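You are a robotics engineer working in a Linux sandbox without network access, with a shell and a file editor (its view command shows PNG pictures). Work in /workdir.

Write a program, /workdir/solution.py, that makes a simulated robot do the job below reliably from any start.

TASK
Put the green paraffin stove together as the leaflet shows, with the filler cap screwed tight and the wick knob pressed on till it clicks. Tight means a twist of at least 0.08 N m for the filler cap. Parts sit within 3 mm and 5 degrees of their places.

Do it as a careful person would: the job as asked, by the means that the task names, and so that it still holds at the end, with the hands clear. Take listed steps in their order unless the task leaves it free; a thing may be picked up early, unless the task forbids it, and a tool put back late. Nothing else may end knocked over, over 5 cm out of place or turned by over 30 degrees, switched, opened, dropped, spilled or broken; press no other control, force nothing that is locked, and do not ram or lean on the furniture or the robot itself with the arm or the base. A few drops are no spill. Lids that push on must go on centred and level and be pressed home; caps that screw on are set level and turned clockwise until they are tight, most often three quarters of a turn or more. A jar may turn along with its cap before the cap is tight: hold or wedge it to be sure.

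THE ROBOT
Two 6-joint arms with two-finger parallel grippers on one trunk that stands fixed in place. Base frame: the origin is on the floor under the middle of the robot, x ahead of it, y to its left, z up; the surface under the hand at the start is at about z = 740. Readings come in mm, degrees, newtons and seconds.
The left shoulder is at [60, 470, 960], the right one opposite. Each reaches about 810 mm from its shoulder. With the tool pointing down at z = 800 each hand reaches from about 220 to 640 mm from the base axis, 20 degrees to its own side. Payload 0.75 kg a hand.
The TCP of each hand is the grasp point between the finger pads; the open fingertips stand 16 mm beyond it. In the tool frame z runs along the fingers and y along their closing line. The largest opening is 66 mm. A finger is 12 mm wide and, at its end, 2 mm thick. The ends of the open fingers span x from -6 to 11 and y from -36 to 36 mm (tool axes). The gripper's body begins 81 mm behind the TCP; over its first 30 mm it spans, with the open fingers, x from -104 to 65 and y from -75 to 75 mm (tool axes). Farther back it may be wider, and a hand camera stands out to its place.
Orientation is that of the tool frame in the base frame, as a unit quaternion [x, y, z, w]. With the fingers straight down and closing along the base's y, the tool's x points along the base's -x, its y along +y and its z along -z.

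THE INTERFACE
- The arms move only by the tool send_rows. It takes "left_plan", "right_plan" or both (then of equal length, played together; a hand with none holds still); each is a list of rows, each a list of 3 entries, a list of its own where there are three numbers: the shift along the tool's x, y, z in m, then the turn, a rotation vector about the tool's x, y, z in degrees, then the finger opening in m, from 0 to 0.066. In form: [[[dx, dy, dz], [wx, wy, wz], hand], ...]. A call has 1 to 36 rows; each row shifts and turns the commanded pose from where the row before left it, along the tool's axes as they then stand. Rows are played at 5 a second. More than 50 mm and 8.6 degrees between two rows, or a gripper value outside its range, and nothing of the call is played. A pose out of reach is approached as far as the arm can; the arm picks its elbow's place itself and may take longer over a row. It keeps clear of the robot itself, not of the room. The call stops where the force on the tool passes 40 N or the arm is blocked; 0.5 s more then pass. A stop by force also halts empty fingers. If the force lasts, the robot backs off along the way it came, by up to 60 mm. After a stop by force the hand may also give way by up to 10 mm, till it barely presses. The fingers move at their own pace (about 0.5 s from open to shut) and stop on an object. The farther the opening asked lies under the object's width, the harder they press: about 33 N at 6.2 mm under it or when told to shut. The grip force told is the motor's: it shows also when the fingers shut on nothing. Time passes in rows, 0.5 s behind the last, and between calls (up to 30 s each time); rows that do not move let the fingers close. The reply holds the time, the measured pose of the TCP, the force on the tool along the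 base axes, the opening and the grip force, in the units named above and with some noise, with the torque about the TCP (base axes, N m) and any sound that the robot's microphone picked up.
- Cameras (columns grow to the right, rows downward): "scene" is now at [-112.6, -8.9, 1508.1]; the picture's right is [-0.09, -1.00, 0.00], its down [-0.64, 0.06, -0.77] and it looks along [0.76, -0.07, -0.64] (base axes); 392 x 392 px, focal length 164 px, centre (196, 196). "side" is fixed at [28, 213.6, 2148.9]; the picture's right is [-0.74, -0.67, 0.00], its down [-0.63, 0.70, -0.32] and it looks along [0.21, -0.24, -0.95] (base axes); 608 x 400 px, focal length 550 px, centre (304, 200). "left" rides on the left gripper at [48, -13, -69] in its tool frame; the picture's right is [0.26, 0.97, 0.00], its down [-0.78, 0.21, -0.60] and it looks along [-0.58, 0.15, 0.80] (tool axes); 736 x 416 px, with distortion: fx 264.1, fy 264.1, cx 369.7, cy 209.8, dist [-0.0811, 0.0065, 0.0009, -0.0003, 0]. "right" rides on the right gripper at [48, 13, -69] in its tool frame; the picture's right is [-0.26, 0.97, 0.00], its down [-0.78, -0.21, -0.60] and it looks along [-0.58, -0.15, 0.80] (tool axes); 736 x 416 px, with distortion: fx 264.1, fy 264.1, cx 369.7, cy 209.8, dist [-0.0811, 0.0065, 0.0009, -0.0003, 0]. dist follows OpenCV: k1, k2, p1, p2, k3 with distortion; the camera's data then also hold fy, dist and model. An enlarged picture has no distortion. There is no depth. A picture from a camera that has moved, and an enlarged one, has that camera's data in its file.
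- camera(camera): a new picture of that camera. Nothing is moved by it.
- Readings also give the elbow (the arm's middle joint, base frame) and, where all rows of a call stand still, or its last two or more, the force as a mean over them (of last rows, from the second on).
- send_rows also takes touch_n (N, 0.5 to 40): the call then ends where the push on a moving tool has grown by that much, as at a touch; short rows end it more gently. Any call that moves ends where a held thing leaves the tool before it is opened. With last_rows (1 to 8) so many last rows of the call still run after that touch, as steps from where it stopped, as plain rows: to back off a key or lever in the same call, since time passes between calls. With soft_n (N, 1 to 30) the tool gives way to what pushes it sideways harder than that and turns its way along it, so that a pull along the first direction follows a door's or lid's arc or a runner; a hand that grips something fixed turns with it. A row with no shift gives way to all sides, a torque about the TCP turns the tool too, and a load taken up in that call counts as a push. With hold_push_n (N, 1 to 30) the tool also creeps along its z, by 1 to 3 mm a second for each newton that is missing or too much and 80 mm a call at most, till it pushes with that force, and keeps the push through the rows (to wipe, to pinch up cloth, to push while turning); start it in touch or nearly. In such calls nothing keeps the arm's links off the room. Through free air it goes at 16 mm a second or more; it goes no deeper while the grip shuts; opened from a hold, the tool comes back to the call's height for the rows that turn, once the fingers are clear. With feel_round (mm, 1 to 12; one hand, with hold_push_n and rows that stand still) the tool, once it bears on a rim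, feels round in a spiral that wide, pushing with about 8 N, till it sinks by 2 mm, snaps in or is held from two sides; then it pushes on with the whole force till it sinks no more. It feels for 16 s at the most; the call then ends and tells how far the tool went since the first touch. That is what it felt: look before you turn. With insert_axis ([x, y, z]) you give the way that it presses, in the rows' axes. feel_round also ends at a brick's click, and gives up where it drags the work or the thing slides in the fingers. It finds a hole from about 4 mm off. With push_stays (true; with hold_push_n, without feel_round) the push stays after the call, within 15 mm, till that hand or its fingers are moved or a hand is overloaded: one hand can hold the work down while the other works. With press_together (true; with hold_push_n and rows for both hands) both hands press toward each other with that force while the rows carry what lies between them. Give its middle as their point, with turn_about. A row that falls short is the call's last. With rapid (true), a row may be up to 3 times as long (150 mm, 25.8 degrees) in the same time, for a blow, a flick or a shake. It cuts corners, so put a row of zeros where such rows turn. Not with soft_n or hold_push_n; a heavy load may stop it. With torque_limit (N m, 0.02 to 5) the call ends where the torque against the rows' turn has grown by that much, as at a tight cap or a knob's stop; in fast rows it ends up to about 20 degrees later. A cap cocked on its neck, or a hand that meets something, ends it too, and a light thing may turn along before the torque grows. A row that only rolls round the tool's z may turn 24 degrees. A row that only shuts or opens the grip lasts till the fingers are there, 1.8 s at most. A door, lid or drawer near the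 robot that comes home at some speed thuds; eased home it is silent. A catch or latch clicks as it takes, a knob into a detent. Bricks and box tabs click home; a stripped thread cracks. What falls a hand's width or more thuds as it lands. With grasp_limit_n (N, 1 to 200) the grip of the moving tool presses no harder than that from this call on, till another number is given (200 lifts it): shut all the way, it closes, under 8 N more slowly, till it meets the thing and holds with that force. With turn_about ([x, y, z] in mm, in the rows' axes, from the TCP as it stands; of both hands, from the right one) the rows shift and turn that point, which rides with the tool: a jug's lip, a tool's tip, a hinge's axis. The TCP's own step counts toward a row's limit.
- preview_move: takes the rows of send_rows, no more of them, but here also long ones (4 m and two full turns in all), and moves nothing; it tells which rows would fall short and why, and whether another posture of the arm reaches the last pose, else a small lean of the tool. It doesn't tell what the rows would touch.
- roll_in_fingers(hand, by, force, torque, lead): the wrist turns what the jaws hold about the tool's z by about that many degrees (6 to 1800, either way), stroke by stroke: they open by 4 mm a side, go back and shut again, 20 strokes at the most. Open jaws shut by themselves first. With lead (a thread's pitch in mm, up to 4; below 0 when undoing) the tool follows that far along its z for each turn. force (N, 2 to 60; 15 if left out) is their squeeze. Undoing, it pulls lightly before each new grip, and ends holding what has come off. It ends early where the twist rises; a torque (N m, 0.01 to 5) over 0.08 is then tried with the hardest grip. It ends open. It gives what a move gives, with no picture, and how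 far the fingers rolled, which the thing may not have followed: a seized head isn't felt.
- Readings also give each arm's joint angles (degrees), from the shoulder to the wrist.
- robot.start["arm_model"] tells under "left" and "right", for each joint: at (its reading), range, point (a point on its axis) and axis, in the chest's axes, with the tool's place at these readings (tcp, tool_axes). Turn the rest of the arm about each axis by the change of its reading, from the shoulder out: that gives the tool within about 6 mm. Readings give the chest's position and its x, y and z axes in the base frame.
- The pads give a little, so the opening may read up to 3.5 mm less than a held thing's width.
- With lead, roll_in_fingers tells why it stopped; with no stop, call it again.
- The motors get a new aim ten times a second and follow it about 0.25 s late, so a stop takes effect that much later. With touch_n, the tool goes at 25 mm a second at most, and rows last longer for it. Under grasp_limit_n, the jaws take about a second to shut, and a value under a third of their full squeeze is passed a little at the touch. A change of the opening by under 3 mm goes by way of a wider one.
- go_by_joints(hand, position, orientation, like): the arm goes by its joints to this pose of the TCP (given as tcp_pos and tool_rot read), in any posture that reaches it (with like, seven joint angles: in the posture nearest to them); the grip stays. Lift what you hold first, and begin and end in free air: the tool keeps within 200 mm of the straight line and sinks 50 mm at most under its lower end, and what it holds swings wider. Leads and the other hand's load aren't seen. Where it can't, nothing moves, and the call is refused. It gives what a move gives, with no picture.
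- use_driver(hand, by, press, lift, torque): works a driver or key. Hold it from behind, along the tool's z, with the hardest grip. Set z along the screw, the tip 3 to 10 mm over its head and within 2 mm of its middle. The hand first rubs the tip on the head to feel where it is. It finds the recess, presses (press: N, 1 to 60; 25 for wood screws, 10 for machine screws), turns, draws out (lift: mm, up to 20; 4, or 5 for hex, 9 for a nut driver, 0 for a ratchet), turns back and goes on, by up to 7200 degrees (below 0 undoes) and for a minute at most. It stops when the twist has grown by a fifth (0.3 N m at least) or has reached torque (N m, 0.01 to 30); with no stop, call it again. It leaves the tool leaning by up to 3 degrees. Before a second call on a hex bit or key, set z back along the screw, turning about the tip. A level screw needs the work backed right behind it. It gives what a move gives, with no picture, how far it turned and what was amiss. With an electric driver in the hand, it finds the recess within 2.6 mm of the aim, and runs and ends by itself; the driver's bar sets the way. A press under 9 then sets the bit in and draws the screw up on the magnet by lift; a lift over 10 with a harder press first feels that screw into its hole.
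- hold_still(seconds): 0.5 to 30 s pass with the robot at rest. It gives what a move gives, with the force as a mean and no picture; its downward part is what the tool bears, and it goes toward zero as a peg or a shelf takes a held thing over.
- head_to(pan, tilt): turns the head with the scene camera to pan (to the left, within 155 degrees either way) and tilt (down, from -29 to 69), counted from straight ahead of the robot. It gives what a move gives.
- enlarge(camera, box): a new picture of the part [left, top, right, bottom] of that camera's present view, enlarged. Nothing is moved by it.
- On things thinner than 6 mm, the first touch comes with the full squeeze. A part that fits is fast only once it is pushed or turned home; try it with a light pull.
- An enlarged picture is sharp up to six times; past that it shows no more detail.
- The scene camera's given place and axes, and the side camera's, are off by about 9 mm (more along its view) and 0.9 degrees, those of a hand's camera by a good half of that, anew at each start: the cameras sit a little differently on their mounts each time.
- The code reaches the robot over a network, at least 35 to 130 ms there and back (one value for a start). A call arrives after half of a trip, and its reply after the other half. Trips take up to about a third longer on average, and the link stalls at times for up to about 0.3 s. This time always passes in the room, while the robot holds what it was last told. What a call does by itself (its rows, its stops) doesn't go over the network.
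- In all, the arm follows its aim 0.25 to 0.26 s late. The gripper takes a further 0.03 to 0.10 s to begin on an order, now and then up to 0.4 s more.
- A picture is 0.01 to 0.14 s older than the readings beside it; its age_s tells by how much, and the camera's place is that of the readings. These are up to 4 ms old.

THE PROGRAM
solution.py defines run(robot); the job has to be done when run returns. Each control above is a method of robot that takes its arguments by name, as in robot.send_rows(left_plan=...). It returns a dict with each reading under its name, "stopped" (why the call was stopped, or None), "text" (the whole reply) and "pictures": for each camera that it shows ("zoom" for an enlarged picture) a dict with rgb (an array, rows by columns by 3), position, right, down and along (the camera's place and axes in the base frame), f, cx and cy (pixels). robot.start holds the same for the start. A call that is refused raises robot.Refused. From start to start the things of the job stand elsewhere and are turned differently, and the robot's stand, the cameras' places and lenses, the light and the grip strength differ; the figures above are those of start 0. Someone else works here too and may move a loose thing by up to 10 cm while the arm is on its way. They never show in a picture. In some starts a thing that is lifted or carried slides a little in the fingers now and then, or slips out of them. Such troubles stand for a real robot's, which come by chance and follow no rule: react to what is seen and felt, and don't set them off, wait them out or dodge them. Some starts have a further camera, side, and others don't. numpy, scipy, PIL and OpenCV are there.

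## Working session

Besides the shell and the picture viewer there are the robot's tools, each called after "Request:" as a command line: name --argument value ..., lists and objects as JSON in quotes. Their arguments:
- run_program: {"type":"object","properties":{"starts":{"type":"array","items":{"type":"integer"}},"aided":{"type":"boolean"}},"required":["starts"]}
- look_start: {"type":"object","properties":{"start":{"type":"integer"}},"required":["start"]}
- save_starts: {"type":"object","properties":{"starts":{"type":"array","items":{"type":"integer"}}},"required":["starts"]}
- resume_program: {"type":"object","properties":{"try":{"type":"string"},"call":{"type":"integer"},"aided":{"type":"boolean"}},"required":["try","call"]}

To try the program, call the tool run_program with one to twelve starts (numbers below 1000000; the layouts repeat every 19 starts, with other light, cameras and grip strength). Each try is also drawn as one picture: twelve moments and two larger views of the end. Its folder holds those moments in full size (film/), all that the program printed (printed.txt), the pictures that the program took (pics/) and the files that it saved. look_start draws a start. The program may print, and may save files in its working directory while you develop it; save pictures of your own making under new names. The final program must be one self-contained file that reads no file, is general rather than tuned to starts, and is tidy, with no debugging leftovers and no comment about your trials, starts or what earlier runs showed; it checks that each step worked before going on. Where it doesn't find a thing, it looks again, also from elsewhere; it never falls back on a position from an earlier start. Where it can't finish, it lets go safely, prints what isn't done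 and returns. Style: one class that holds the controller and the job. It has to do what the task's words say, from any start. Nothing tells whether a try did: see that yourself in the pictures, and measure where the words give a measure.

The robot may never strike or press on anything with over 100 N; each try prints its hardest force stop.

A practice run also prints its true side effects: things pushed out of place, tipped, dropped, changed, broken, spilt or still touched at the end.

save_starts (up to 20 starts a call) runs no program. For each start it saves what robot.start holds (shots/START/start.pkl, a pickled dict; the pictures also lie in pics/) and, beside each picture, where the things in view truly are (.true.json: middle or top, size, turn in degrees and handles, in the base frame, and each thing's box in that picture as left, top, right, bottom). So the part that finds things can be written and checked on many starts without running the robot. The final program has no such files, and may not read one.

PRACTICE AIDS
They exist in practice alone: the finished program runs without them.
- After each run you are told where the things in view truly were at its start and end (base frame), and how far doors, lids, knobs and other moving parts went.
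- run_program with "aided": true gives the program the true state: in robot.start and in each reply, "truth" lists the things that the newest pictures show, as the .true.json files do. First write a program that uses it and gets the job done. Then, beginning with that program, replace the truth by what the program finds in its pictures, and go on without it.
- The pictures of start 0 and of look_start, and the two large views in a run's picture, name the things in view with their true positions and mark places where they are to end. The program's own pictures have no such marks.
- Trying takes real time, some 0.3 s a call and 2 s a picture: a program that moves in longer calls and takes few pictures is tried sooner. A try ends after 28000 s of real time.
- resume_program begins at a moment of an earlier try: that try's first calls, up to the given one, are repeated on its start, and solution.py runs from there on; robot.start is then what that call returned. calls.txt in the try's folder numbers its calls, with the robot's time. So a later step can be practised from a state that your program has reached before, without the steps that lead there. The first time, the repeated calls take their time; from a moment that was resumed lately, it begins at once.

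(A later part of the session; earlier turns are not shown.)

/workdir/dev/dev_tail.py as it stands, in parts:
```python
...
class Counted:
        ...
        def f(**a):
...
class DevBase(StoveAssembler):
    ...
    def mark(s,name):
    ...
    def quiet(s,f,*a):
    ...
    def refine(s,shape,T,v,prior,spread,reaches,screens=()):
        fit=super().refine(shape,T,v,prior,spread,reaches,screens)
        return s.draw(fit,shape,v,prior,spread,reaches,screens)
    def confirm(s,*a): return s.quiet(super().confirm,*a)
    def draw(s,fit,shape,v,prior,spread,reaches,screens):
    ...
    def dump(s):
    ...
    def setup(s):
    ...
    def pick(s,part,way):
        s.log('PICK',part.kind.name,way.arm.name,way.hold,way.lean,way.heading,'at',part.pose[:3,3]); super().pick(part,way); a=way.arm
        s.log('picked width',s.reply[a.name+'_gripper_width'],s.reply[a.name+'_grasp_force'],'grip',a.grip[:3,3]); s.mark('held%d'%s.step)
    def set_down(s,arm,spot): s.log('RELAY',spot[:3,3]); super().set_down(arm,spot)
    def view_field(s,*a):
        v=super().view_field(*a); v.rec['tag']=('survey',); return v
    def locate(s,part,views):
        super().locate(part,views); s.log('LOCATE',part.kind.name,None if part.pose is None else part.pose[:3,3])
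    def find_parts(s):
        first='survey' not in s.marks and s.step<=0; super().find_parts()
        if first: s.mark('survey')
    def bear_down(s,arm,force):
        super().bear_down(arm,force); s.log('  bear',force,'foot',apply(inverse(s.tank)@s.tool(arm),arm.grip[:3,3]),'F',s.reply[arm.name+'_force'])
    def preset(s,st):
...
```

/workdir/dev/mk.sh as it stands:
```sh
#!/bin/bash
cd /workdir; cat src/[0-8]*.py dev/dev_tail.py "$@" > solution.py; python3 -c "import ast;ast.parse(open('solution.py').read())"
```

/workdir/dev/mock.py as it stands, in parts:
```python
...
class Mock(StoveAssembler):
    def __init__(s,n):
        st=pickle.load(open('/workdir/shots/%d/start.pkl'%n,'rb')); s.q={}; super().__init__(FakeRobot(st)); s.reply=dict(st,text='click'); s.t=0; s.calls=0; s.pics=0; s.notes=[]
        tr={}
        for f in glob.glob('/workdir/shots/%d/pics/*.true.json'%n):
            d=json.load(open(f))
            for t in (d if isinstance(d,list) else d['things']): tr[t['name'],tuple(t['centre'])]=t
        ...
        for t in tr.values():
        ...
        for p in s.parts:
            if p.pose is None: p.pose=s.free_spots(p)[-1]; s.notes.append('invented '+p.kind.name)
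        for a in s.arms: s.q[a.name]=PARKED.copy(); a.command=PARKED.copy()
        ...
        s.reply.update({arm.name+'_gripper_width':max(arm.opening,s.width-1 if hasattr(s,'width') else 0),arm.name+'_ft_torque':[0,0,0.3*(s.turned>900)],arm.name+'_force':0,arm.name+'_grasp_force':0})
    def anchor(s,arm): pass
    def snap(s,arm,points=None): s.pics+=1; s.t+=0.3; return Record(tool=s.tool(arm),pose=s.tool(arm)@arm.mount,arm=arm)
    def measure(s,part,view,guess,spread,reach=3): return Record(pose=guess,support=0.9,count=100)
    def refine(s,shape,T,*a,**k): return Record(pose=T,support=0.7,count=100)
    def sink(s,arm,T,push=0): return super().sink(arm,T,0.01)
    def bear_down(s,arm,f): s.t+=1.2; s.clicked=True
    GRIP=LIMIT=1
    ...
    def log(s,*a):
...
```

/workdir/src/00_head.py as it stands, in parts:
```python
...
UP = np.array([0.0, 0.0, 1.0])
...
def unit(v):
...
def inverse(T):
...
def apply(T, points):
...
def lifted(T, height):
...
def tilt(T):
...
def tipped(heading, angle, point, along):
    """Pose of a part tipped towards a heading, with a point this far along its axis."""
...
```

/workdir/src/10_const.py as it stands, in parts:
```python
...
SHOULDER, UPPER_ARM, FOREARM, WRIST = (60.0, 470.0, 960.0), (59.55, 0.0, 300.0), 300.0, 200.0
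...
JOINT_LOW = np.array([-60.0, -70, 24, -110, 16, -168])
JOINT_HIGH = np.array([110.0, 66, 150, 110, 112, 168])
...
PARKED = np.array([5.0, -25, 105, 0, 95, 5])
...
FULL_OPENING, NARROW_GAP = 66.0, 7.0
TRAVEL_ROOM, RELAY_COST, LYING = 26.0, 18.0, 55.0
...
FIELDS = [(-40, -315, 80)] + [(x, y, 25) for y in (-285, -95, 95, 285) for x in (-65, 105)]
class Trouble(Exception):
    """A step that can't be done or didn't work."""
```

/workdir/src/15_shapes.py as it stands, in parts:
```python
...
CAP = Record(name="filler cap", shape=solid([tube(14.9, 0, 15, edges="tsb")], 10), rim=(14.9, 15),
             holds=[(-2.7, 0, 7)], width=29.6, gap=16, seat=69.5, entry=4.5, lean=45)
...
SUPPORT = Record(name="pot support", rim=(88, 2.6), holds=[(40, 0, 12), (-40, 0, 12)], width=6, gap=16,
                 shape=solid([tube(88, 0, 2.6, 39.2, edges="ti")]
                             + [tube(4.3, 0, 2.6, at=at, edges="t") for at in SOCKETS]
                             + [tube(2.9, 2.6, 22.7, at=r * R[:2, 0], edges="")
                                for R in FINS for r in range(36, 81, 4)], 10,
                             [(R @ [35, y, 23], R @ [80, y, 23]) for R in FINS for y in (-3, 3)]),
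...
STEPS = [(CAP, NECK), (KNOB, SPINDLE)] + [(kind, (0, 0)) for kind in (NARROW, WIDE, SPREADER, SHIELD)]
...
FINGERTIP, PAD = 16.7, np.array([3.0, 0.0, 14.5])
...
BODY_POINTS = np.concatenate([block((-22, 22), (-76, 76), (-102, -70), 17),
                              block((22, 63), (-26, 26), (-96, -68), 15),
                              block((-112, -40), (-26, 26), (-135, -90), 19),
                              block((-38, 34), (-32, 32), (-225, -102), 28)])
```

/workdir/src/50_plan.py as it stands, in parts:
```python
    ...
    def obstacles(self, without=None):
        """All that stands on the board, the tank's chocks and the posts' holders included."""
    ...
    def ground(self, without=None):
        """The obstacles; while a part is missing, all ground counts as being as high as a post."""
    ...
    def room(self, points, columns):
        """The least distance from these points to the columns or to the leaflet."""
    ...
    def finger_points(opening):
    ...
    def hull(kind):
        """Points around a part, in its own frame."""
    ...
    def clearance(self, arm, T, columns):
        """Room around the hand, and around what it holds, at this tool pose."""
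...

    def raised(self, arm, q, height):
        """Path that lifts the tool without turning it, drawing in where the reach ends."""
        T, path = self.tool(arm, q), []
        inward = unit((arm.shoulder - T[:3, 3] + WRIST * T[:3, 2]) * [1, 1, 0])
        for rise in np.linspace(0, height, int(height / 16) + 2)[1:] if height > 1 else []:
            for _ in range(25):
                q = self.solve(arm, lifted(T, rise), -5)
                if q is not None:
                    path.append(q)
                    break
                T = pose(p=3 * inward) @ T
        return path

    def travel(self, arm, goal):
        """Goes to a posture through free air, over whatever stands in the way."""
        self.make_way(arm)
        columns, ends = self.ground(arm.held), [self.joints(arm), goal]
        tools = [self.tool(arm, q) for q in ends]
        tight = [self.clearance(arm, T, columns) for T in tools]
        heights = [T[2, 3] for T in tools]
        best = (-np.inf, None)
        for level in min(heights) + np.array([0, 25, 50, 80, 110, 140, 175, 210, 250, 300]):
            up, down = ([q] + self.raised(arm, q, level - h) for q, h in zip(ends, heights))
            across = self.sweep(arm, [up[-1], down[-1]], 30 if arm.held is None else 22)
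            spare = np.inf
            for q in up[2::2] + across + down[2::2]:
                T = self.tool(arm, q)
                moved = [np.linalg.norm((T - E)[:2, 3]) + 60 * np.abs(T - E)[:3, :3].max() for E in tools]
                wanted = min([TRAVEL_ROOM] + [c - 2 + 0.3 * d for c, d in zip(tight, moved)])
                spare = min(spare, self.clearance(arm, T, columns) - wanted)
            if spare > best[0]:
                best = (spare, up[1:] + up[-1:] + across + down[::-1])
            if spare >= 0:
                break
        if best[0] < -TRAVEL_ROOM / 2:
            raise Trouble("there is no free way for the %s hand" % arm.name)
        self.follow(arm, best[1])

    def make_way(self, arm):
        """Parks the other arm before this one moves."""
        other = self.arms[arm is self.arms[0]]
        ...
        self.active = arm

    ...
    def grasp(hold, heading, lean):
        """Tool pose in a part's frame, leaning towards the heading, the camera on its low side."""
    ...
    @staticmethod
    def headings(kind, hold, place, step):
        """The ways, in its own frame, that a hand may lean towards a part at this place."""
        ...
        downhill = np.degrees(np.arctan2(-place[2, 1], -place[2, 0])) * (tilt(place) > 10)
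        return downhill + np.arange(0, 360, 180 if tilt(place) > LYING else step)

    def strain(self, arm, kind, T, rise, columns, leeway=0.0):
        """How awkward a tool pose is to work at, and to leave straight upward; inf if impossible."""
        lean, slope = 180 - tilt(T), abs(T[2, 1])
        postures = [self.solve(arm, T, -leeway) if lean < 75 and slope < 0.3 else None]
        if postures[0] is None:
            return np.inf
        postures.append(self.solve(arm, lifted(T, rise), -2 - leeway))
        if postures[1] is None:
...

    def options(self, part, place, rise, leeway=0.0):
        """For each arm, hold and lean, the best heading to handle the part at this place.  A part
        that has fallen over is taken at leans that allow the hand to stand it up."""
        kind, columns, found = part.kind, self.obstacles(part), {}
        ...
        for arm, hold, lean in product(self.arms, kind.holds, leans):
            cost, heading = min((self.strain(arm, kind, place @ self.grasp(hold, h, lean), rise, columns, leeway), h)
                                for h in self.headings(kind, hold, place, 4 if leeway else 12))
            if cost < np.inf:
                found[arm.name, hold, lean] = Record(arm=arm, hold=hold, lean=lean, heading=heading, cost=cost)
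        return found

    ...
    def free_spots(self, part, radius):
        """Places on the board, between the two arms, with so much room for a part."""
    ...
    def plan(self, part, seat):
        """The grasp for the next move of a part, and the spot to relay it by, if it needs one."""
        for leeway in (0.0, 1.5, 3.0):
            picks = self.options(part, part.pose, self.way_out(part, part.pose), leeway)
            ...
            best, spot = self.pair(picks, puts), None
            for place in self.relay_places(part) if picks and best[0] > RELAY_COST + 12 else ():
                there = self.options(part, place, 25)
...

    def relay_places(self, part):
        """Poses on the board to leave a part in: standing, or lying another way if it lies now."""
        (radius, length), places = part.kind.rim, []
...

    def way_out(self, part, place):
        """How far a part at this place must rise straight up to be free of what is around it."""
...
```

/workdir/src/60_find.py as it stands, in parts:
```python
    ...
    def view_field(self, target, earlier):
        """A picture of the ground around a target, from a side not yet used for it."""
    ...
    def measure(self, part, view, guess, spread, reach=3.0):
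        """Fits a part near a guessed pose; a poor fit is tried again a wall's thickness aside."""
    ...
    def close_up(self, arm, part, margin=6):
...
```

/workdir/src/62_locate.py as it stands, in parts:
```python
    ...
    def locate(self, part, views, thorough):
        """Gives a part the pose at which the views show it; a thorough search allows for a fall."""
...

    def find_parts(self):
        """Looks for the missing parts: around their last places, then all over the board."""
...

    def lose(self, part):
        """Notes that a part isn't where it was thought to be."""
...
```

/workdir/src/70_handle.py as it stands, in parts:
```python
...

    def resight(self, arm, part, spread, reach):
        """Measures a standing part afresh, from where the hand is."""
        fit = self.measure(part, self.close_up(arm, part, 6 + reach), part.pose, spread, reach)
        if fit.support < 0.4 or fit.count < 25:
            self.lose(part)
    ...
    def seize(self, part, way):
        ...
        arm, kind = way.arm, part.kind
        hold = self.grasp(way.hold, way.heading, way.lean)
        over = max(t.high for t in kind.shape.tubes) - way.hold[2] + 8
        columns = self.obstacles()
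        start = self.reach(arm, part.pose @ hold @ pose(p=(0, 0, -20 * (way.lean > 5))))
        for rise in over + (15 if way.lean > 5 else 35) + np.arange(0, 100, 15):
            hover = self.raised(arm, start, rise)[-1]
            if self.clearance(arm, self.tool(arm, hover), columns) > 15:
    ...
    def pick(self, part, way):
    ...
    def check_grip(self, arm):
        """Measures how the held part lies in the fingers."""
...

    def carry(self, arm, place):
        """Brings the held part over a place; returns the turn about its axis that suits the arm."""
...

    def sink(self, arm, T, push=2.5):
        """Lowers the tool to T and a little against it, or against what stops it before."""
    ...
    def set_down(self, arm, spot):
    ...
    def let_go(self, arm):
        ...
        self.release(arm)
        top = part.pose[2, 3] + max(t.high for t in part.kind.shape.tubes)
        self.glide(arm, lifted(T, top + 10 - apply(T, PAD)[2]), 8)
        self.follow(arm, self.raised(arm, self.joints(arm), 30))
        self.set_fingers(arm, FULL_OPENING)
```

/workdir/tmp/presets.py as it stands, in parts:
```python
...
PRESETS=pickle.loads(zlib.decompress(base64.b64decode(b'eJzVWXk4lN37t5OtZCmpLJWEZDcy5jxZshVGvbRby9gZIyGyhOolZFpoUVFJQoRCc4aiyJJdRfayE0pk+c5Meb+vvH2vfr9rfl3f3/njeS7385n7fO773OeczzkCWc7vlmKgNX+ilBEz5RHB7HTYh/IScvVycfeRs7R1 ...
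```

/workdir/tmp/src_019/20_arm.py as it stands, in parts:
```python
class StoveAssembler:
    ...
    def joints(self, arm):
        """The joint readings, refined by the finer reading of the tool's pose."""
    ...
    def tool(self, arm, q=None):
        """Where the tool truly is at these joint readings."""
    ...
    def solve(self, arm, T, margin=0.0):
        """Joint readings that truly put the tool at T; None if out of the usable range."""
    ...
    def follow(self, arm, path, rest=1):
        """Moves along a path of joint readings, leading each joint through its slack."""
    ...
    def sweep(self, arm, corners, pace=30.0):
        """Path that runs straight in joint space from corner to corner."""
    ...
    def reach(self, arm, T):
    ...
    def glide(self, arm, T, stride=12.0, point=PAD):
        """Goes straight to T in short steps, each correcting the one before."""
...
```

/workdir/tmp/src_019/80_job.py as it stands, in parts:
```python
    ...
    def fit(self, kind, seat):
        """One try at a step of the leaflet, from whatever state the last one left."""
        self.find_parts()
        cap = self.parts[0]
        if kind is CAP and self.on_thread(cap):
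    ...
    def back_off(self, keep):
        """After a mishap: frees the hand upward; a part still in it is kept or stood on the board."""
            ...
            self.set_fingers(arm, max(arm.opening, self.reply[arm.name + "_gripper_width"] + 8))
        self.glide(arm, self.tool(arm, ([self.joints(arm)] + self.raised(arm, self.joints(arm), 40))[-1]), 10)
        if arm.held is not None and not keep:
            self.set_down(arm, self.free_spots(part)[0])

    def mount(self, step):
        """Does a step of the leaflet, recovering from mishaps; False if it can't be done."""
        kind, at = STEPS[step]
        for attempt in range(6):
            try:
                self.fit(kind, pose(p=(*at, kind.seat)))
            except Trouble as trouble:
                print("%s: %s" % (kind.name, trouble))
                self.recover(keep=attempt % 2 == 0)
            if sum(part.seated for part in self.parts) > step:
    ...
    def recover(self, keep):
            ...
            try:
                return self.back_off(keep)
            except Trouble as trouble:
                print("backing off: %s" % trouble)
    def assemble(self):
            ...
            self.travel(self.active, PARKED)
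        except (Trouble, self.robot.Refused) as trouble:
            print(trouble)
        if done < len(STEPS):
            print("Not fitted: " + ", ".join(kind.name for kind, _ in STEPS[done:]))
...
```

View /workdir/tmp/a.png

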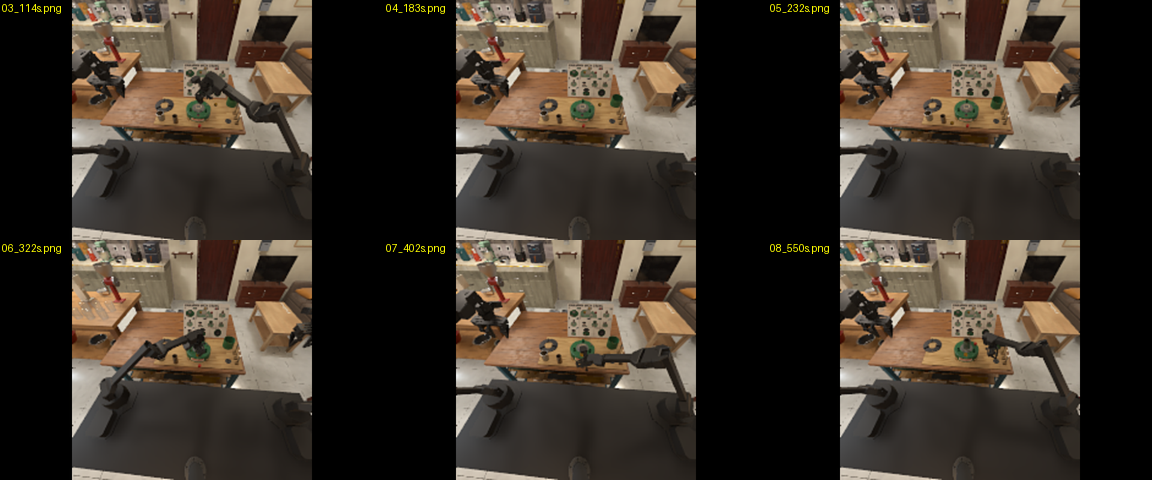

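```bash
cd /workdir; python3 - <<'E'
s=open('src/50_plan.py').read()
a=s.index('    def raised'); b=s.index('    def make_way')
s=s[:a]+'''    def raised(self, arm, q, height):
        """Path from a posture that lifts the tool without turning it, drawing in where the reach ends."""
        T, path = self.tool(arm, q), [q]
        inward = unit((arm.shoulder - T[:3, 3] + WRIST * T[:3, 2]) * [1, 1, 0])
        for rise in np.linspace(0, height, int(height / 16) + 2)[1:] if height > 1 else []:
            for _ in range(25):
                q = self.solve(arm, lifted(T, rise), -5)
                if q is not None:
                    path.append(q)
                    break
                T = pose(p=3 * inward) @ T
        return path

    def free_height(self, arm, q, columns, ends):
        """The least height, at or over a posture, with room to travel; near the ends of the way,
        given as pose and clearance, less room will do."""
        best = (-TRAVEL_ROOM / 2, None)
        for T in (self.tool(arm, above) for above in self.raised(arm, q, 300)):
            wanted = min([TRAVEL_ROOM] + [room - 2 + 0.3 * np.linalg.norm((T - E)[:2, 3])
                                          + 18 * np.abs(T - E)[:3, :3].max() for E, room in ends])
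            spare = self.clearance(arm, T, columns) - wanted
            if spare >= 0:
                return T[2, 3]
            if spare > best[0]:
                best = (spare, T[2, 3])
        if best[1] is None:
            raise Trouble("there is no free way for the %s hand" % arm.name)
        return best[1]

    def travel(self, arm, goal):
        """Goes to a posture through free air, no higher than it takes to clear what is in the way."""
        self.make_way(arm)
        columns, start, pace = self.ground(arm.held), self.joints(arm), 30 if arm.held is None else 18
        ends = [(T, self.clearance(arm, T, columns)) for T in (self.tool(arm, start), self.tool(arm, goal))]
        line = [start] + self.sweep(arm, [start, goal], pace)
        heights = np.array([self.free_height(arm, q, columns, ends) for q in line])
        heights = np.minimum(np.maximum.accumulate(np.r_[heights[1:], heights[-1]]),
                             np.maximum.accumulate(np.r_[heights[0], heights[:-1]][::-1])[::-1]).clip(heights)
        lifts = [self.raised(arm, q, height - self.tool(arm, q)[2, 3]) for q, height in zip(line, heights)]
        corners = lifts[0] + [lift[-1] for lift in lifts] + lifts[-1][::-1]
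        self.follow(arm, self.sweep(arm, corners, 1.3 * pace))

'''+s[b:]
open('src/50_plan.py','w').write(s)

s=open('src/70_handle.py').read()
s=s.replace('''        hold = self.grasp(way.hold, way.heading, way.lean)
        over = max(t.high for t in kind.shape.tubes) - way.hold[2] + 8
        columns = self.obstacles()
        start = self.reach(arm, part.pose @ hold @ pose(p=(0, 0, -20 * (way.lean > 5))))
        for rise in over + (15 if way.lean > 5 else 35) + np.arange(0, 100, 15):
''','''        hold, columns = self.grasp(way.hold, way.heading, way.lean), self.obstacles()
        T = part.pose @ hold
        over, slanted = self.top_of(part) + 8 - apply(T, PAD)[2], tilt(T) < 173
        start = self.reach(arm, T @ pose(p=(0, 0, -20 * slanted)))
        for rise in over + (15 if slanted else 35) + np.arange(0, 100, 15):
''')
s=s.replace('''    def resight(self, arm, part, spread, reach):
        """Measures a standing part afresh, from where the hand is."""
        fit = self.measure(part, self.close_up(arm, part, 6 + reach), part.pose, spread, reach)
        if fit.support < 0.4 or fit.count < 25:''','''    def top_of(self, part):
        return self.columns([(part.kind.shape, part.pose)])[:, 4].max()

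    def resight(self, arm, part, spread, reach):
        """Measures a part afresh, from where the hand is."""
        fit = self.measure(part, self.close_up(arm, part, 6 + reach), part.pose, spread, reach)
        if fit.support < (0.3 if tilt(part.pose) > LYING else 0.4) or fit.count < 25:''')
a=s.index('    def carry('); b=s.index('    def sink')
s=s[:a]+'''    def best_spin(self, arm, place):
        """The turn about its axis at which the held part is best put in a place; None if there is none."""
        part, best = arm.held, (np.inf, None)
        rise, columns = self.way_out(part, place), self.obstacles(part)
        for spin in (pose(turn(2, a)) for a in range(0, 360, 120 if part.kind is SUPPORT else 6)):
            T = place @ spin @ inverse(arm.grip)
            cost = self.strain(arm, part.kind, T, rise, columns, 3)
            if cost < np.inf and part.kind is CAP:
                cost += arm.side * self.reach(arm, T)[5] / 10
            if cost < best[0]:
                best = (cost, spin)
        return best[1]

    def carry(self, arm, place):
        """Brings the held part over a place; returns its turn about its axis there."""
        spin = self.best_spin(arm, place)
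        if spin is None:
            raise Trouble("the %s can't be set down as it is held" % arm.held.kind.name)
        over = self.reach(arm, lifted(place @ spin @ inverse(arm.grip), self.way_out(arm.held, place)))
        self.travel(arm, self.raised(arm, over, 10)[-1])
        self.check_grip(arm)
        return spin

'''+s[b:]
s=s.replace('''        top = part.pose[2, 3] + max(t.high for t in part.kind.shape.tubes)
        self.glide(arm, lifted(T, top + 10 - apply(T, PAD)[2]), 8)
        self.follow(arm, self.raised(arm, self.joints(arm), 30))''','''        self.glide(arm, lifted(T, self.top_of(part) + 10 - apply(T, PAD)[2]), 8)
        self.follow(arm, self.raised(arm, self.joints(arm), 30)[1:])''')
open('src/70_handle.py','w').write(s)

s=open('src/80_job.py').read()
s=s.replace('''self.glide(arm, self.tool(arm, ([self.joints(arm)] + self.raised(arm, self.joints(arm), 40))[-1]), 10)
        if arm.held is not None and not keep:
            self.set_down(arm, self.free_spots(part)[0])
''','''self.glide(arm, self.tool(arm, self.raised(arm, self.joints(arm), 40)[-1]), 10)
        if arm.held is not None and not keep:
            self.put_aside(arm)

    def put_aside(self, arm):
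        """Leaves the held part on the board: standing if it can, else lying."""
        for place in self.relay_places(arm.held, lying=True):
            if self.best_spin(arm, place) is not None:
                return self.set_down(arm, place)
        raise Trouble("there is no place to leave the %s" % arm.held.kind.name)
''')
s=s.replace('''            except Trouble as trouble:
                print("%s: %s" % (kind.name, trouble))
                self.recover(keep=attempt % 2 == 0)''','''            except (Trouble, self.robot.Refused) as trouble:
                print("%s: %s" % (kind.name, trouble))
                self.recover(keep=attempt % 2 == 0)''')
s=s.replace('''                return self.back_off(keep)
            except Trouble as trouble:''','''                return self.back_off(keep)
            except (Trouble, self.robot.Refused) as trouble:''')
s=s.replace('''        for attempt in range(6):
            try:
                self.fit(''','''        for attempt in range(8):
            if not self.find_parts():
                break
            try:
                self.fit(''').replace('''        self.find_parts()
        cap = self.parts[0]''','''        cap = self.parts[0]''')
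open('src/80_job.py','w').write(s)

s=open('src/50_plan.py').read()
a=s.index('    def relay_places'); b=s.index('    def way_out')
s=s[:a]+'''    def relay_places(self, part, lying):
        """Poses on the board to leave a part in: standing, and also lying if that is asked for."""
        radius, length = part.kind.rim
        places = self.free_spots(part, radius)
        for spot in self.free_spots(part, np.hypot(radius, length / 2))[:3] if lying else ():
            places += [tipped(heading, 90, spot[:3, 3] + UP * radius, length / 2) for heading in range(0, 360, 30)]
        return places

'''+s[b:]
s=s.replace("for place in self.relay_places(part) if picks and best[0] > RELAY_COST + 12 else ():","for place in self.relay_places(part, tilt(part.pose) > LYING) if picks and best[0] > RELAY_COST + 12 else ():")
open('src/50_plan.py','w').write(s)

s=open('src/62_locate.py').read()
a=s.index('    def find_parts'); b=s.index('    def lose')
s=s[:a]+'''    def look_around(self, part, target):
        """Looks for a part, standing or fallen, in two pictures of the ground around a target."""
        views, part.pose = [], None
        for _ in range(2):
            views.append(self.view_field(target, views))
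        self.locate(part, views, True)

    def missing(self):
        return sorted((part for part in self.parts if part.pose is None), key=lambda part: -part.kind.rim[0])

    def find_parts(self):
        """Looks for the missing parts, around their last places and then all over the board."""
        fields, views = [apply(self.board, field) for field in FIELDS], []
        for part in self.missing():
            if part.last is not None:
                self.look_around(part, part.last)
        for attempt in range(4):
            if not self.missing():
                break
            for target in fields[::-1] if self.active is self.arms[0] else fields:
                views.append(self.view_field(target, views))
            for thorough in (False, True):
                for part in self.missing():
                    self.locate(part, views, thorough)
                    if part.in_holder and part.pose is not None and part.last is None:
                        self.holders.append(part.pose)
                    elif thorough and part.pose is not None:
                        self.look_around(part, apply(part.pose, UP * part.kind.rim[1] / 2))
        for part in self.missing():
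            print("The %s isn't to be found." % part.kind.name)
        return not self.missing()

'''+s[b:]
open('src/62_locate.py','w').write(s)
E
grep -n "self.raised" src/*.py
```

```text
src/50_plan.py:90:        for T in (self.tool(arm, above) for above in self.raised(arm, q, 300)):
src/50_plan.py:111:        lifts = [self.raised(arm, q, height - self.tool(arm, q)[2, 3]) for q, height in zip(line, heights)]
src/70_handle.py:29:            hover = self.raised(arm, start, rise)[-1]
src/70_handle.py:132:        self.travel(arm, self.raised(arm, over, 10)[-1])
src/70_handle.py:235:        self.follow(arm, self.raised(arm, self.joints(arm), 30)[1:])
src/80_job.py:119:        self.glide(arm, self.tool(arm, self.raised(arm, self.joints(arm), 40)[-1]), 10)
```

```bash
cd /workdir; python3 - <<'E'
s=open('src/50_plan.py').read()
a=s.index('        heights = np.minimum(np.maximum.accumulate'); b=s.index('        lifts = ')
s=s[:a]+'''        heights = np.max([heights, np.r_[heights[1:], 0], np.r_[0, heights[:-1]]], axis=0)
        heights = np.minimum(np.maximum.accumulate(heights), np.maximum.accumulate(heights[::-1])[::-1])
'''+s[b:]
s=s.replace('''    def relay_places(self, part, lying):
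        """Poses on the board to leave a part in: standing, and also lying if that is asked for."""''','''    def relay_places(self, part):
        """Poses on the board to leave a part in: standing, or lying another way if it has fallen over."""''')
s=s.replace("[:3] if lying else ():","[:3] if tilt(part.pose) > LYING else ():").replace("self.relay_places(part, tilt(part.pose) > LYING)","self.relay_places(part)")
open('src/50_plan.py','w').write(s)
s=open('src/80_job.py').read()
s=s.replace('''        """Leaves the held part on the board: standing if it can, else lying."""
        for place in self.relay_places(arm.held, lying=True):''','''        for place in self.relay_places(arm.held):''')
s=s.replace('''            if not self.find_parts():
                break
            try:
''','''            try:
                if not self.find_parts():
                    break
''')
open('src/80_job.py','w').write(s)
s=open('src/62_locate.py').read()
s=s.replace('''                    if part.in_holder and part.pose is not None and part.last is None:
                        self.holders.append(part.pose)
                    elif thorough and part.pose is not None:
''','''                    if thorough and part.pose is not None:
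''').replace('''        for part in self.missing():
            print("The %s isn't to be found." % part.kind.name)
        return not self.missing()
''','''        for part in self.missing():
            print("The %s isn't to be found." % part.kind.name)
            return False
        self.holders = self.holders or [part.pose for part in self.parts if part.in_holder]
        return True
''')
open('src/62_locate.py','w').write(s)
s=open('dev/mock.py').read()
s=s.replace("s.free_spots(p)[-1]","s.free_spots(p,p.kind.rim[0])[-1]")
s=s.replace("    def anchor(s,arm): pass\n","""    def anchor(s,arm): pass
    def follow(s,arm,path,rest=1):
        col=s.obstacles(arm.held); c=[s.clearance(arm,s.tool(arm,q),col) for q in [s.joints(arm)]+path]; m=min(c)-min(c[0],c[-1],26)
        if m<-4: s.notes.append('<<tight %.0f>>'%m)
        super().follow(arm,path,rest)
""")
open('dev/mock.py','w').write(s)
s=open('dev/dev_tail.py').read()
s=s.replace("return s.draw(fit,shape,v,prior,spread,reaches,screens)\n","return s.draw(fit,shape,v[0],prior,spread,reaches,screens)\n")
s=s.replace('''    def locate(s,part,views):
        super().locate(part,views); s.log('LOCATE',part.kind.name,None if part.pose is None else part.pose[:3,3])
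    def find_parts(s):
        first='survey' not in s.marks and s.step<=0; super().find_parts()
        if first: s.mark('survey')
''','''    def locate(s,part,views,thorough):
        s.dbg=[]; s.quiet(super().locate,part,views,thorough); s.log('LOCATE',part.kind.name,thorough,len(views),*((None,) if part.pose is None else (part.pose[:3,3],part.pose[:3,2])),' '.join('%.2f+%.2f'%(m,f.support) for m,f in s.dbg))
    def find_parts(s):
        first='survey' not in s.marks and s.step<=0; r=super().find_parts()
        if first: s.mark('survey')
        return r
''')
s=s.replace("'at',part.pose[:3,3]); super().pick","'at',part.pose[:3,3],'tilt %.0f cost %.0f'%(tilt(part.pose),way.cost)); super().pick").replace("s.log('RELAY',spot[:3,3])","s.log('RELAY',spot[:3,3],spot[:3,2])")
open('dev/dev_tail.py','w').write(s)
E
export OMP_NUM_THREADS=1; (python3 dev/mock.py 0 5 6 8 11 2 4 13 15 > tmp/o1.txt 2>&1 &  python3 dev/mock.py 14 17 18 1 3 7 9 10 12 16 > tmp/o2.txt 2>&1; wait); cat tmp/o1.txt tmp/o2.txt | cut -c1-330
```

```text
0 [425. -30.] 545s 364calls 84pics cpu10 cap:r0/12(e68) knob:r15/12(e78) narr:l20/8(e51) wide:l25/10(e61) spre:r10/4(e52) shie:r15/5(e67) post:r20/6(e46) post:r15/5(e46) post:r0/3(e66) supp:l20/6(e36)
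5 [425. 120.] 700s 474calls 100pics cpu41 cap:l20/42* cap:l0/3(e93) knob:l10/8(e55) narr:l0/3(e68) wide:l0/3(e68) spre:l20/6(e90) shie:r0/4* shie:l0/4(e70) post:r0/3* post:l10/4(e55) post:r0/3* post:l0/3(e87) post:r25/6(e56) supp:l0/3(e73)
6 [425.  20.] 160s 112calls 9pics cpu10 cap:l0/4(e66) !!no arm can take the wick knob to its place !!no arm can take the wick knob to its place !!no arm can take the wick knob to its place !!no arm can take the wick knob to its place !!no arm can take the wick knob to its place !!no arm can take the wick knob to its place !!no a
8 [425. 120.] 662s 450calls 96pics cpu39 cap:l0/10(e93) knob:l10/7(e55) narr:l0/3(e68) wide:l0/3(e68) spre:l25/8(e95) shie:r0/3* shie:l0/4(e70) post:r0/3* post:l10/4(e55) post:r0/3* post:l0/3(e87) post:r25/6(e56) supp:l0/3(e73)
11 [425. -30.] 537s 360calls 84pics cpu11 cap:r0/3(e68) knob:r5/19(e64) narr:r20/5(e72) wide:l25/10(e61) spre:r10/4(e52) shie:r15/5(e67) post:r20/6(e46) post:r15/5(e46) post:r0/3(e66) supp:l30/11(e44)
2 [475. 170.] 647s 437calls 96pics cpu29 cap:l0/5(e93) knob:r20/11* knob:l10/6(e53) narr:l0/3(e65) wide:l20/5(e91) spre:l20/5(e88) shie:r25/9* shie:l0/3(e67) post:l35/10(e87) post:r0/3* post:l0/3(e84) post:r40/15(e49) supp:l0/4(e72)
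4 [425. 120.] 666s 452calls 96pics cpu36 cap:r25/8* cap:l0/5(e93) knob:r25/14(e47) narr:l0/3(e68) wide:l0/3(e68) spre:l20/7(e90) shie:l25/6(e98) post:r0/3* post:l10/4(e55) post:r0/3* post:l0/3(e87) post:r25/6(e56) supp:l0/4(e73)
13 [475. 170.] 701s 462calls 100pics cpu33 cap:r5/9* cap:l0/3(e93) knob:r5/4* knob:l10/4(e54) narr:l20/5(e91) wide:l0/3(e66) spre:r25/6* spre:l0/3(e62) shie:l35/11(e104) post:l35/10(e87) post:r0/3* post:l0/3(e84) post:r40/15(e49) supp:l0/3(e72)
15 [475. 120.] 713s 468calls 100pics cpu38 cap:r5/4* cap:l0/4(e83) knob:r35/13(e48) narr:l20/6(e81) wide:l5/4(e61) spre:l10/4(e65) shie:r30/8* shie:l15/5(e76) post:r0/3* post:l15/5(e47) post:r0/3* post:l0/3(e75) post:r30/10(e51) supp:l0/3(e60)
14 [425. 120.] 766s 503calls 104pics cpu45 cap:r0/3* cap:l0/3(e93) knob:r30/15(e56) narr:l25/6(e98) wide:l0/3(e68) spre:r10/5* spre:l0/3(e65) shie:r0/3* shie:l0/4(e70) post:r0/3* post:l10/4(e55) post:r0/3* post:l0/3(e87) post:r25/6(e56) supp:l0/3(e73)
17 [425. 120.] 722s 477calls 100pics cpu43 cap:r0/3* cap:l0/3(e93) knob:r25/10(e46) narr:l0/3(e68) wide:l0/3(e68) spre:l20/8(e90) shie:r0/4* shie:l0/4(e70) post:r0/3* post:l10/4(e55) post:r0/3* post:l0/3(e87) post:r25/6(e56) supp:l0/3(e73)
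18 [475. -30.] 556s 387calls 84pics cpu10 cap:r0/3(e56) knob:r10/6(e55) narr:r15/5(e49) wide:l30/11(e56) spre:r15/7(e45) shie:r25/6(e69) post:r30/11(e48) post:r25/9(e52) post:r0/3(e50) supp:l40/16(e46)
1 [425.  20.] 587s 384calls 88pics cpu14 cap:r10/11* cap:r0/3(e48) knob:r5/5(e47) narr:l10/4(e52) wide:l15/7(e61) spre:r20/7(e52) shie:r25/6(e66) post:r30/11(e47) post:r25/10(e44) post:r0/3(e48) supp:l10/5(e50)
3 [425.  70.] 679s 443calls 96pics cpu33 cap:r0/3* cap:l0/4(e81) knob:r15/8(e47) narr:l10/4(e69) wide:l5/4(e61) spre:r30/11(e51) shie:r35/10(e64) post:r0/3* post:l15/5(e51) post:r0/3* post:l0/3(e76) post:r10/4(e47) supp:l0/4(e59)
7 [525. 170.] 766s 512calls 108pics cpu34 cap:l10/4* cap:l0/3(e82) knob:r30/13* knob:l20/7(e53) narr:l20/6(e78) wide:l10/4(e64) spre:r15/16* spre:l15/5(e69) shie:r45/29* shie:l40/16(e94) post:l40/16(e80) post:r5/4* post:l5/4(e76) post:r15/5* post:l10/4(e56) supp:l0/3(e56)
9 [475. 270.] 543s 381calls 88pics cpu11 cap:l15/11* cap:l0/3(e109) knob:l0/3(e63) narr:l10/4(e94) wide:l0/3(e83) spre:l10/7(e91) shie:l30/8(e115) post:l15/5(e77) post:l20/7(e114) post:l30/7(e111) supp:l0/3(e89)
10 [525.  20.] 636s 414calls 92pics cpu29 cap:r35/10* cap:l0/6(e30) knob:r25/9(e47) narr:l25/9(e47) wide:l30/11(e57) spre:r35/12(e48) shie:r35/9(e56) post:r45/17(e36) post:r15/5* post:l10/4(e48) post:r20/6(e54) supp:l30/12(e46)
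12 [475.  20.] 538s 360calls 84pics cpu18 cap:r0/4(e25) knob:r15/10(e47) narr:l20/6(e55) wide:l25/7(e64) spre:l20/6(e51) shie:r30/8(e63) post:r40/14(e49) post:r35/12(e50) post:r10/4(e51) supp:l20/8(e48)
16 [475. 120.] 765s 493calls 104pics cpu42 cap:r0/3* cap:l0/3(e83) knob:r35/10(e48) narr:l0/3(e51) wide:l5/4(e61) spre:r25/8* spre:l15/5(e72) shie:r35/10* shie:l15/5(e76) post:r0/3* post:l15/5(e47) post:r0/3* post:l0/3(e75) post:r30/10(e51) supp:l0/3(e60)
```

```bash
cd /workdir; cat > tmp/m6.py <<'E'
__name__='x'; exec(open('dev/mock.py').read())
s=Mock(6); print(s.notes)
for p in s.parts: print(p.kind.name,p.pose[:2,3]-s.tank[:2,3])
p=s.parts[1]; col=s.obstacles(p); print('way_out',s.way_out(p,p.pose))
res=[]
for arm in s.arms:
  for lean in range(0,61,5):
    for h in range(0,360,4):
        T=p.pose@s.grasp(p.kind.holds[0],h,lean); q=s.solve(arm,T,-4)
        if q is None: continue
        f=s.room(apply(T,s.finger_points(p.kind.width+7)),col); b=s.room(apply(T,BODY_POINTS),col); m=np.minimum(q-JOINT_LOW,JOINT_HIGH-q).min()
        res.append((min(f,b-4,m+2),arm.name,lean,h,f,b,m,q))
for r in sorted(res,key=lambda r:-r[0])[:8]: print(np.round(r[0],1),r[1:4],np.round(r[4:7],1),r[7].round())
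E
python3 tmp/m6.py; ls shots/6/pics
```

```text
[]
filler cap [-148.   -7.]
wick knob [157. -10.]
narrow sleeve [-140.  170.]
wide sleeve [-128.  313.]
flame spreader [ 109. -301.]
heat shield [ 100. -205.]
post [ -95. -315.]
post [ -40. -315.]
post [  15. -315.]
pot support [104. 306.]
way_out 14.0
-1.1 ('left', 35, 220) [ 1.8  3.1 -3.1] [ 36.  69.  35.  25.  49. -46.]
-1.5 ('left', 40, 216) [ 4.6  2.5 -1.7] [ 34.  68.  40.  35.  45. -59.]
-1.5 ('right', 40, 352) [ 0.   2.5 -0.6] [ 38.  67.  42.  26.  37. -40.]
-1.5 ('right', 40, 356) [ 4.2  2.5 -2.1] [ 37.  68.  39.  29.  40. -45.]
-1.6 ('right', 35, 348) [-1.5  3.6 -3.6] [ 40.  70.  34.  15.  44. -26.]
-1.8 ('left', 40, 224) [-1.8  2.5  1.9] [ 36.  64.  47.  32.  37. -51.]
-4.1 ('left', 35, 228) [-3.6 -0.1  0.2] [ 37.  66.  42.  21.  42. -37.]
-4.3 ('right', 35, 344) [-4.  -0.3 -2.5] [ 40.  69.  36.  12.  42. -20.]
000_left.json
000_left.png
000_left.true.json
000_right.json
000_right.png
000_right.true.json
000_scene.json
000_scene.png
000_scene.true.json
000_side.json
000_side.png
000_side.true.json
```

View /workdir/shots/6/pics/000_left.png

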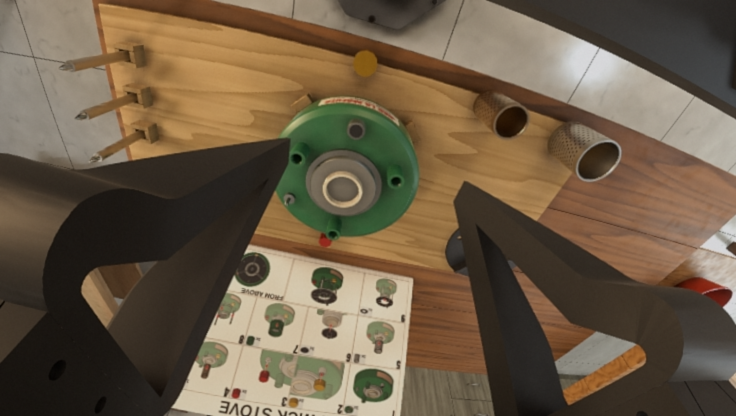

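```bash
cd /workdir; python3 - <<'E'
s=open('src/50_plan.py').read()
s=s.replace('''        postures = [self.solve(arm, T, -leeway) if''','''        postures = [self.solve(arm, T, -min(leeway, 3)) if''').replace("lifted(T, rise), -2 - leeway))","lifted(T, rise), -2 - min(leeway, 3)))")
s=s.replace('''        that has fallen over is taken at leans that allow the hand to stand it up."""''','''        that has fallen over is taken at leans that allow the hand to stand it up.  With leeway,
        the margins shrink and the hold is higher."""''')
s=s.replace('''            cost, heading = min((self.strain(arm, kind, place @ self.grasp(hold, h, lean), rise, columns, leeway), h)
''','''            point = hold + leeway * place[2, :3]
            cost, heading = min((self.strain(arm, kind, place @ self.grasp(point, h, lean), rise, columns, leeway), h)
''')
s=s.replace("found[arm.name, hold, lean] = Record(arm=arm, hold=hold, lean","found[arm.name, hold, lean] = Record(arm=arm, hold=hold + UP * leeway, lean")
s=s.replace("            point = hold + leeway * place[2, :3]\n","            point = hold + UP * leeway\n").replace("hold=hold + UP * leeway, lean","hold=point, lean")
s=s.replace("for leeway in (0.0, 1.5, 3.0):","for leeway in (0.0, 1.5, 3.0, 4.5):")
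open('src/50_plan.py','w').write(s)
E
cat > dev/mock_fall.py <<'E'
__name__='x'; exec(open('/workdir/dev/mock.py').read())
import io,contextlib
rng=np.random.default_rng(int(sys.argv[1]))
for k in range(int(sys.argv[2])):
    n=int(rng.integers(19)); s=Mock(n); step=int(rng.choice([1,2,3,2,3,6,7,8])); t0=time.time()
    for i in range(step):
        p=s.parts[i]; p.pose=s.tank@pose(p=(*STEPS[i][1],p.kind.seat)); p.seated=True
    p=s.parts[step]; r,L=p.kind.rim; p.in_holder=False
    while 1:
        xy=rng.uniform([-140,-345],[180,345]); T=tipped(rng.uniform(0,360),90,apply(s.board,[*xy,r]),L/2)
        if s.room(apply(T,np.r_[s.hull(p.kind),s.hull(p.kind)/2+UP*L/4]),s.obstacles(p))>1: break
    p.pose=T@pose(turn(2,rng.uniform(0,360)))
    for o in s.parts[step+1:]:
        if o.kind is p.kind: o.seated=True
    seat=pose(p=(*STEPS[step][1],p.kind.seat))
    try: s.fit(p.kind,seat); ok='ok'
    except Trouble: ok='FAIL'
    print(n,ok,p.kind.name,(s.tank[:2,3]+xy).round(),'h%.0f'%np.degrees(np.arctan2(T[1,2],T[0,2])),'cpu%.0f'%(time.time()-t0),' '.join(s.notes),flush=True)
E
export OMP_NUM_THREADS=1; (python3 dev/mock.py 5 6 > tmp/o1.txt 2>&1; python3 dev/mock_fall.py 1 14 >> tmp/o1.txt 2>&1 &  python3 dev/mock_fall.py 2 18 > tmp/o2.txt 2>&1; wait); cat tmp/o1.txt tmp/o2.txt | cut -c1-200
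```

```text
5 [425. 120.] 698s 473calls 100pics cpu43 cap:l20/33* cap:l0/3(e93) knob:l10/8(e55) narr:l0/3(e68) wide:l0/3(e68) spre:l20/6(e90) shie:r0/4* shie:l0/4(e70) post:r0/3* post:l10/4(e55) post:r0/3* post:l
6 [425.  20.] 560s 369calls 84pics cpu17 cap:l0/4(e66) knob:r40/38(e48) narr:l10/4(e52) wide:l15/8(e61) spre:r20/9(e52) shie:r25/6(e66) post:r30/11(e47) post:r25/10(e44) post:r0/3(e48) supp:l10/6(e50)
8 ok wide sleeve [537. -16.] h163 cpu14 wide:l-65/30* wide:r45/22(e60)
7 ok narrow sleeve [450.   6.] h-90 cpu13 narr:r-80/5* narr:l-45/19(e56)
9 FAIL narrow sleeve [645. 281.] h42 cpu3 !!no arm can take the narrow sleeve to its place
8 ok post [368. 355.] h-177 cpu17 post:l-85/5* post:l-50/16(e80)
18 ok post [382. 191.] h-114 cpu7 post:l-55/15(e56)
16 FAIL narrow sleeve [592. -93.] h29 cpu3 !!no arm can take the narrow sleeve to its place
12 FAIL post [615.   1.] h99 cpu3 !!no arm can take the post to its place
15 FAIL post [621.  67.] h-148 cpu2 !!no arm can take the post to its place
9 FAIL post [546.  94.] h-83 cpu3 !!no arm can take the post to its place
16 ok post [355. 345.] h59 cpu8 post:l55/12(e66)
14 ok wide sleeve [287. -44.] h152 cpu8 wide:r45/17(e60)
6 ok post [544. -89.] h-164 cpu17 post:r90/29* post:r-50/16(e52)
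14 ok post [363. -48.] h26 cpu20 post:r-90/31* post:l-50/16(e49)
17 ok post [ 508. -136.] h135 cpu8 post:l-45/24(e80)
15 ok wide sleeve [431. 337.] h33 cpu7 wide:l-45/17(e60)
15 ok post [ 395. -187.] h99 cpu7 post:l-45/23(e55)
5 FAIL wide sleeve [533.  -5.] h-27 cpu3 !!no arm can take the wide sleeve to its place
10 ok post [ 419. -253.] h73 cpu7 post:r-50/18(e48)
9 ok post [607. 370.] h146 cpu7 post:l-65/12(e50)
14 ok wide sleeve [ 348. -106.] h65 cpu8 wide:l-55/15(e65)
3 ok wick knob [291. 300.] h36 cpu8 knob:l-35/35(e51)
10 ok narrow sleeve [ 389. -120.] h4 cpu6 narr:r-65/12(e50)
9 ok wick knob [353. 602.] h161 cpu7 knob:l-50/23(e57)
4 ok wick knob [426. -16.] h-139 cpu17 knob:r-85/29* knob:l-45/19(e66)
12 FAIL post [ 643. -284.] h75 cpu3 !!no arm can take the post to its place
18 ok post [ 355. -247.] h164 cpu8 post:r-45/22(e53)
18 FAIL post [612. 173.] h19 cpu3 !!no arm can take the post to its place
15 FAIL wide sleeve [ 645. -195.] h-42 cpu3 !!no arm can take the wide sleeve to its place
2 ok post [ 369. -173.] h-34 cpu15 post:r65/19* post:l-45/19(e50)
9 ok narrow sleeve [373. 593.] h-20 cpu8 narr:l50/13(e67)
8 ok post [400. 256.] h31 cpu8 post:l-55/15(e49)
16 ok wide sleeve [ 412. -119.] h141 cpu7 wide:r50/15(e54)
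```

```bash
cd /workdir; python3 - <<'E'
s=open('src/50_plan.py').read()
s=s.replace('''    def headings(kind, hold, place, step):''','''    def headings(kind, hold, place, leeway):''')
s=s.replace("return downhill + np.arange(0, 360, 180 if tilt(place) > LYING else step)","steps = (180, 12) if tilt(place) > LYING else (12, 4)\n        return downhill + np.arange(0, 360, steps[leeway > 0])")
s=s.replace("self.headings(kind, hold, place, 4 if leeway else 12)","self.headings(kind, hold, place, leeway)")
s=s.replace('''        postures = [self.solve(arm, T, -min(leeway, 3)) if lean < 75 and slope < 0.3 else None]
''','''        straddles = slope ** 2 < 1 - ((kind.width + 2.5) / (kind.width + kind.gap)) ** 2
        postures = [self.solve(arm, T, -min(leeway, 3)) if lean < 75 and straddles else None]
''')
open('src/50_plan.py','w').write(s)
E
cat > dev/e9.py <<'E'
def run(robot):
    key=np.array([v for a in('left','right') for v in robot.start['pictures'][a]['position']])
    n=next((n for n,p in PRESETS.items() if np.abs(key-p['key']).max()<0.5),None)
    s=DevBase(robot); s.log('preset',n)
    try:
        if n is None:
            s.setup(); s.drawing=1; s.verbose=1
            for step in range(2):
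                if not s.mount(step): print('FAILED',step); break
        else:
            s.preset(PRESETS[n]); s.mark('survey'); s.drawing=1; s.verbose=1
            jobs={0:[(2,80,10),(6,20,30)],3:[(3,80,8),(6,3,60)],9:[(1,85,12),(2,85,6),(6,60,6)],12:[(3,80,6),(6,10,90)]}[n]
            for i,slant,h in jobs:
                part=s.parts[i]; kind=part.kind; s.step=i
                for p in s.parts[:i]+s.parts[i+1:9]*(i==6): p.seated=True
                picks=s.options(part,part.pose,s.way_out(part,part.pose)); col=s.obstacles(part); best=None; spots=[]
                for x in range(-90,31,20):
                    for y in range(-290,291,20):
                        p=apply(s.board,[x,y,0]); r=s.room(p[None],col*[1,1,1,0,1]); spots.append((-min(r,90)+np.linalg.norm(p-part.pose[:3,3])/10,p))
                for p in [p for _,p in sorted(spots,key=lambda t:t[0])[:12:2]]:
                  for way in picks.values():
                    if way.lean%15: continue
                    G=s.grasp(way.hold,0,way.lean)
                    for a in range(0,360,20):
                      for sign in (1,-1):
                        P=pose(turn(2,a)@turn(1,sign*slant)); P[:3,3]=p-P[:3,:3]@(UP*kind.rim[1]/2); P[2,3]+=p[2]+h-apply(P,s.hull(kind))[:,2].min()
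                        c=s.strain(way.arm,kind,P@G,10,col)+way.cost
                        if c<np.inf and (best is None or c<best[0]): best=(c,way,P@G,P,p)
                  if best: break
                if best is None: s.log('no way',kind.name); continue
                _,way,T,P,p=best; arm=way.arm; s.pick(part,way); s.travel(arm,s.reach(arm,T))
                arm.opening=FULL_OPENING; s.follow(arm,s.raised(arm,s.joints(arm),40),rest=8); s.log('DROPPED',kind.name,slant,h,'over',p)
                s.recover(True); s.mark('dropped%d'%i)
                s.mount(8 if i==6 else i)
        s.travel(s.active,PARKED)
    except Exception: print(traceback.format_exc()[-700:]); s.log(traceback.format_exc())
    s.dump()
E
python3 - <<'E'
s=open('/workdir/dev/e9.py').read()
s=s.replace("s.mount(8 if i==6 else i)","s.mount(i) if i!=6 else s.mount(8)")
open('/workdir/dev/e9.py','w').write(s)
E
export OMP_NUM_THREADS=1; python3 dev/mock_fall.py 1 9 | cut -c1-150; dev/mk.sh tmp/presets.py dev/e9.py
```

```text
8 ok wide sleeve [537. -16.] h163 cpu14 wide:r-70/21* wide:r45/17(e60)
7 ok narrow sleeve [450.   6.] h-90 cpu12 narr:r-80/5* narr:l-45/19(e56)
9 ok narrow sleeve [645. 281.] h42 cpu14 narr:l-90/27* narr:l-45/20(e62)
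8 ok post [368. 355.] h-177 cpu16 post:l-85/5* post:l-50/16(e80)
18 ok post [382. 191.] h-114 cpu7 post:l-55/15(e56)
16 FAIL narrow sleeve [592. -93.] h29 cpu3 !!no arm can take the narrow sleeve to its place
12 FAIL post [615.   1.] h99 cpu3 !!no arm can take the post to its place
15 FAIL post [621.  67.] h-148 cpu2 !!no arm can take the post to its place
9 ok post [546.  94.] h-83 cpu14 post:l-90/37* post:l-50/17(e52)
```

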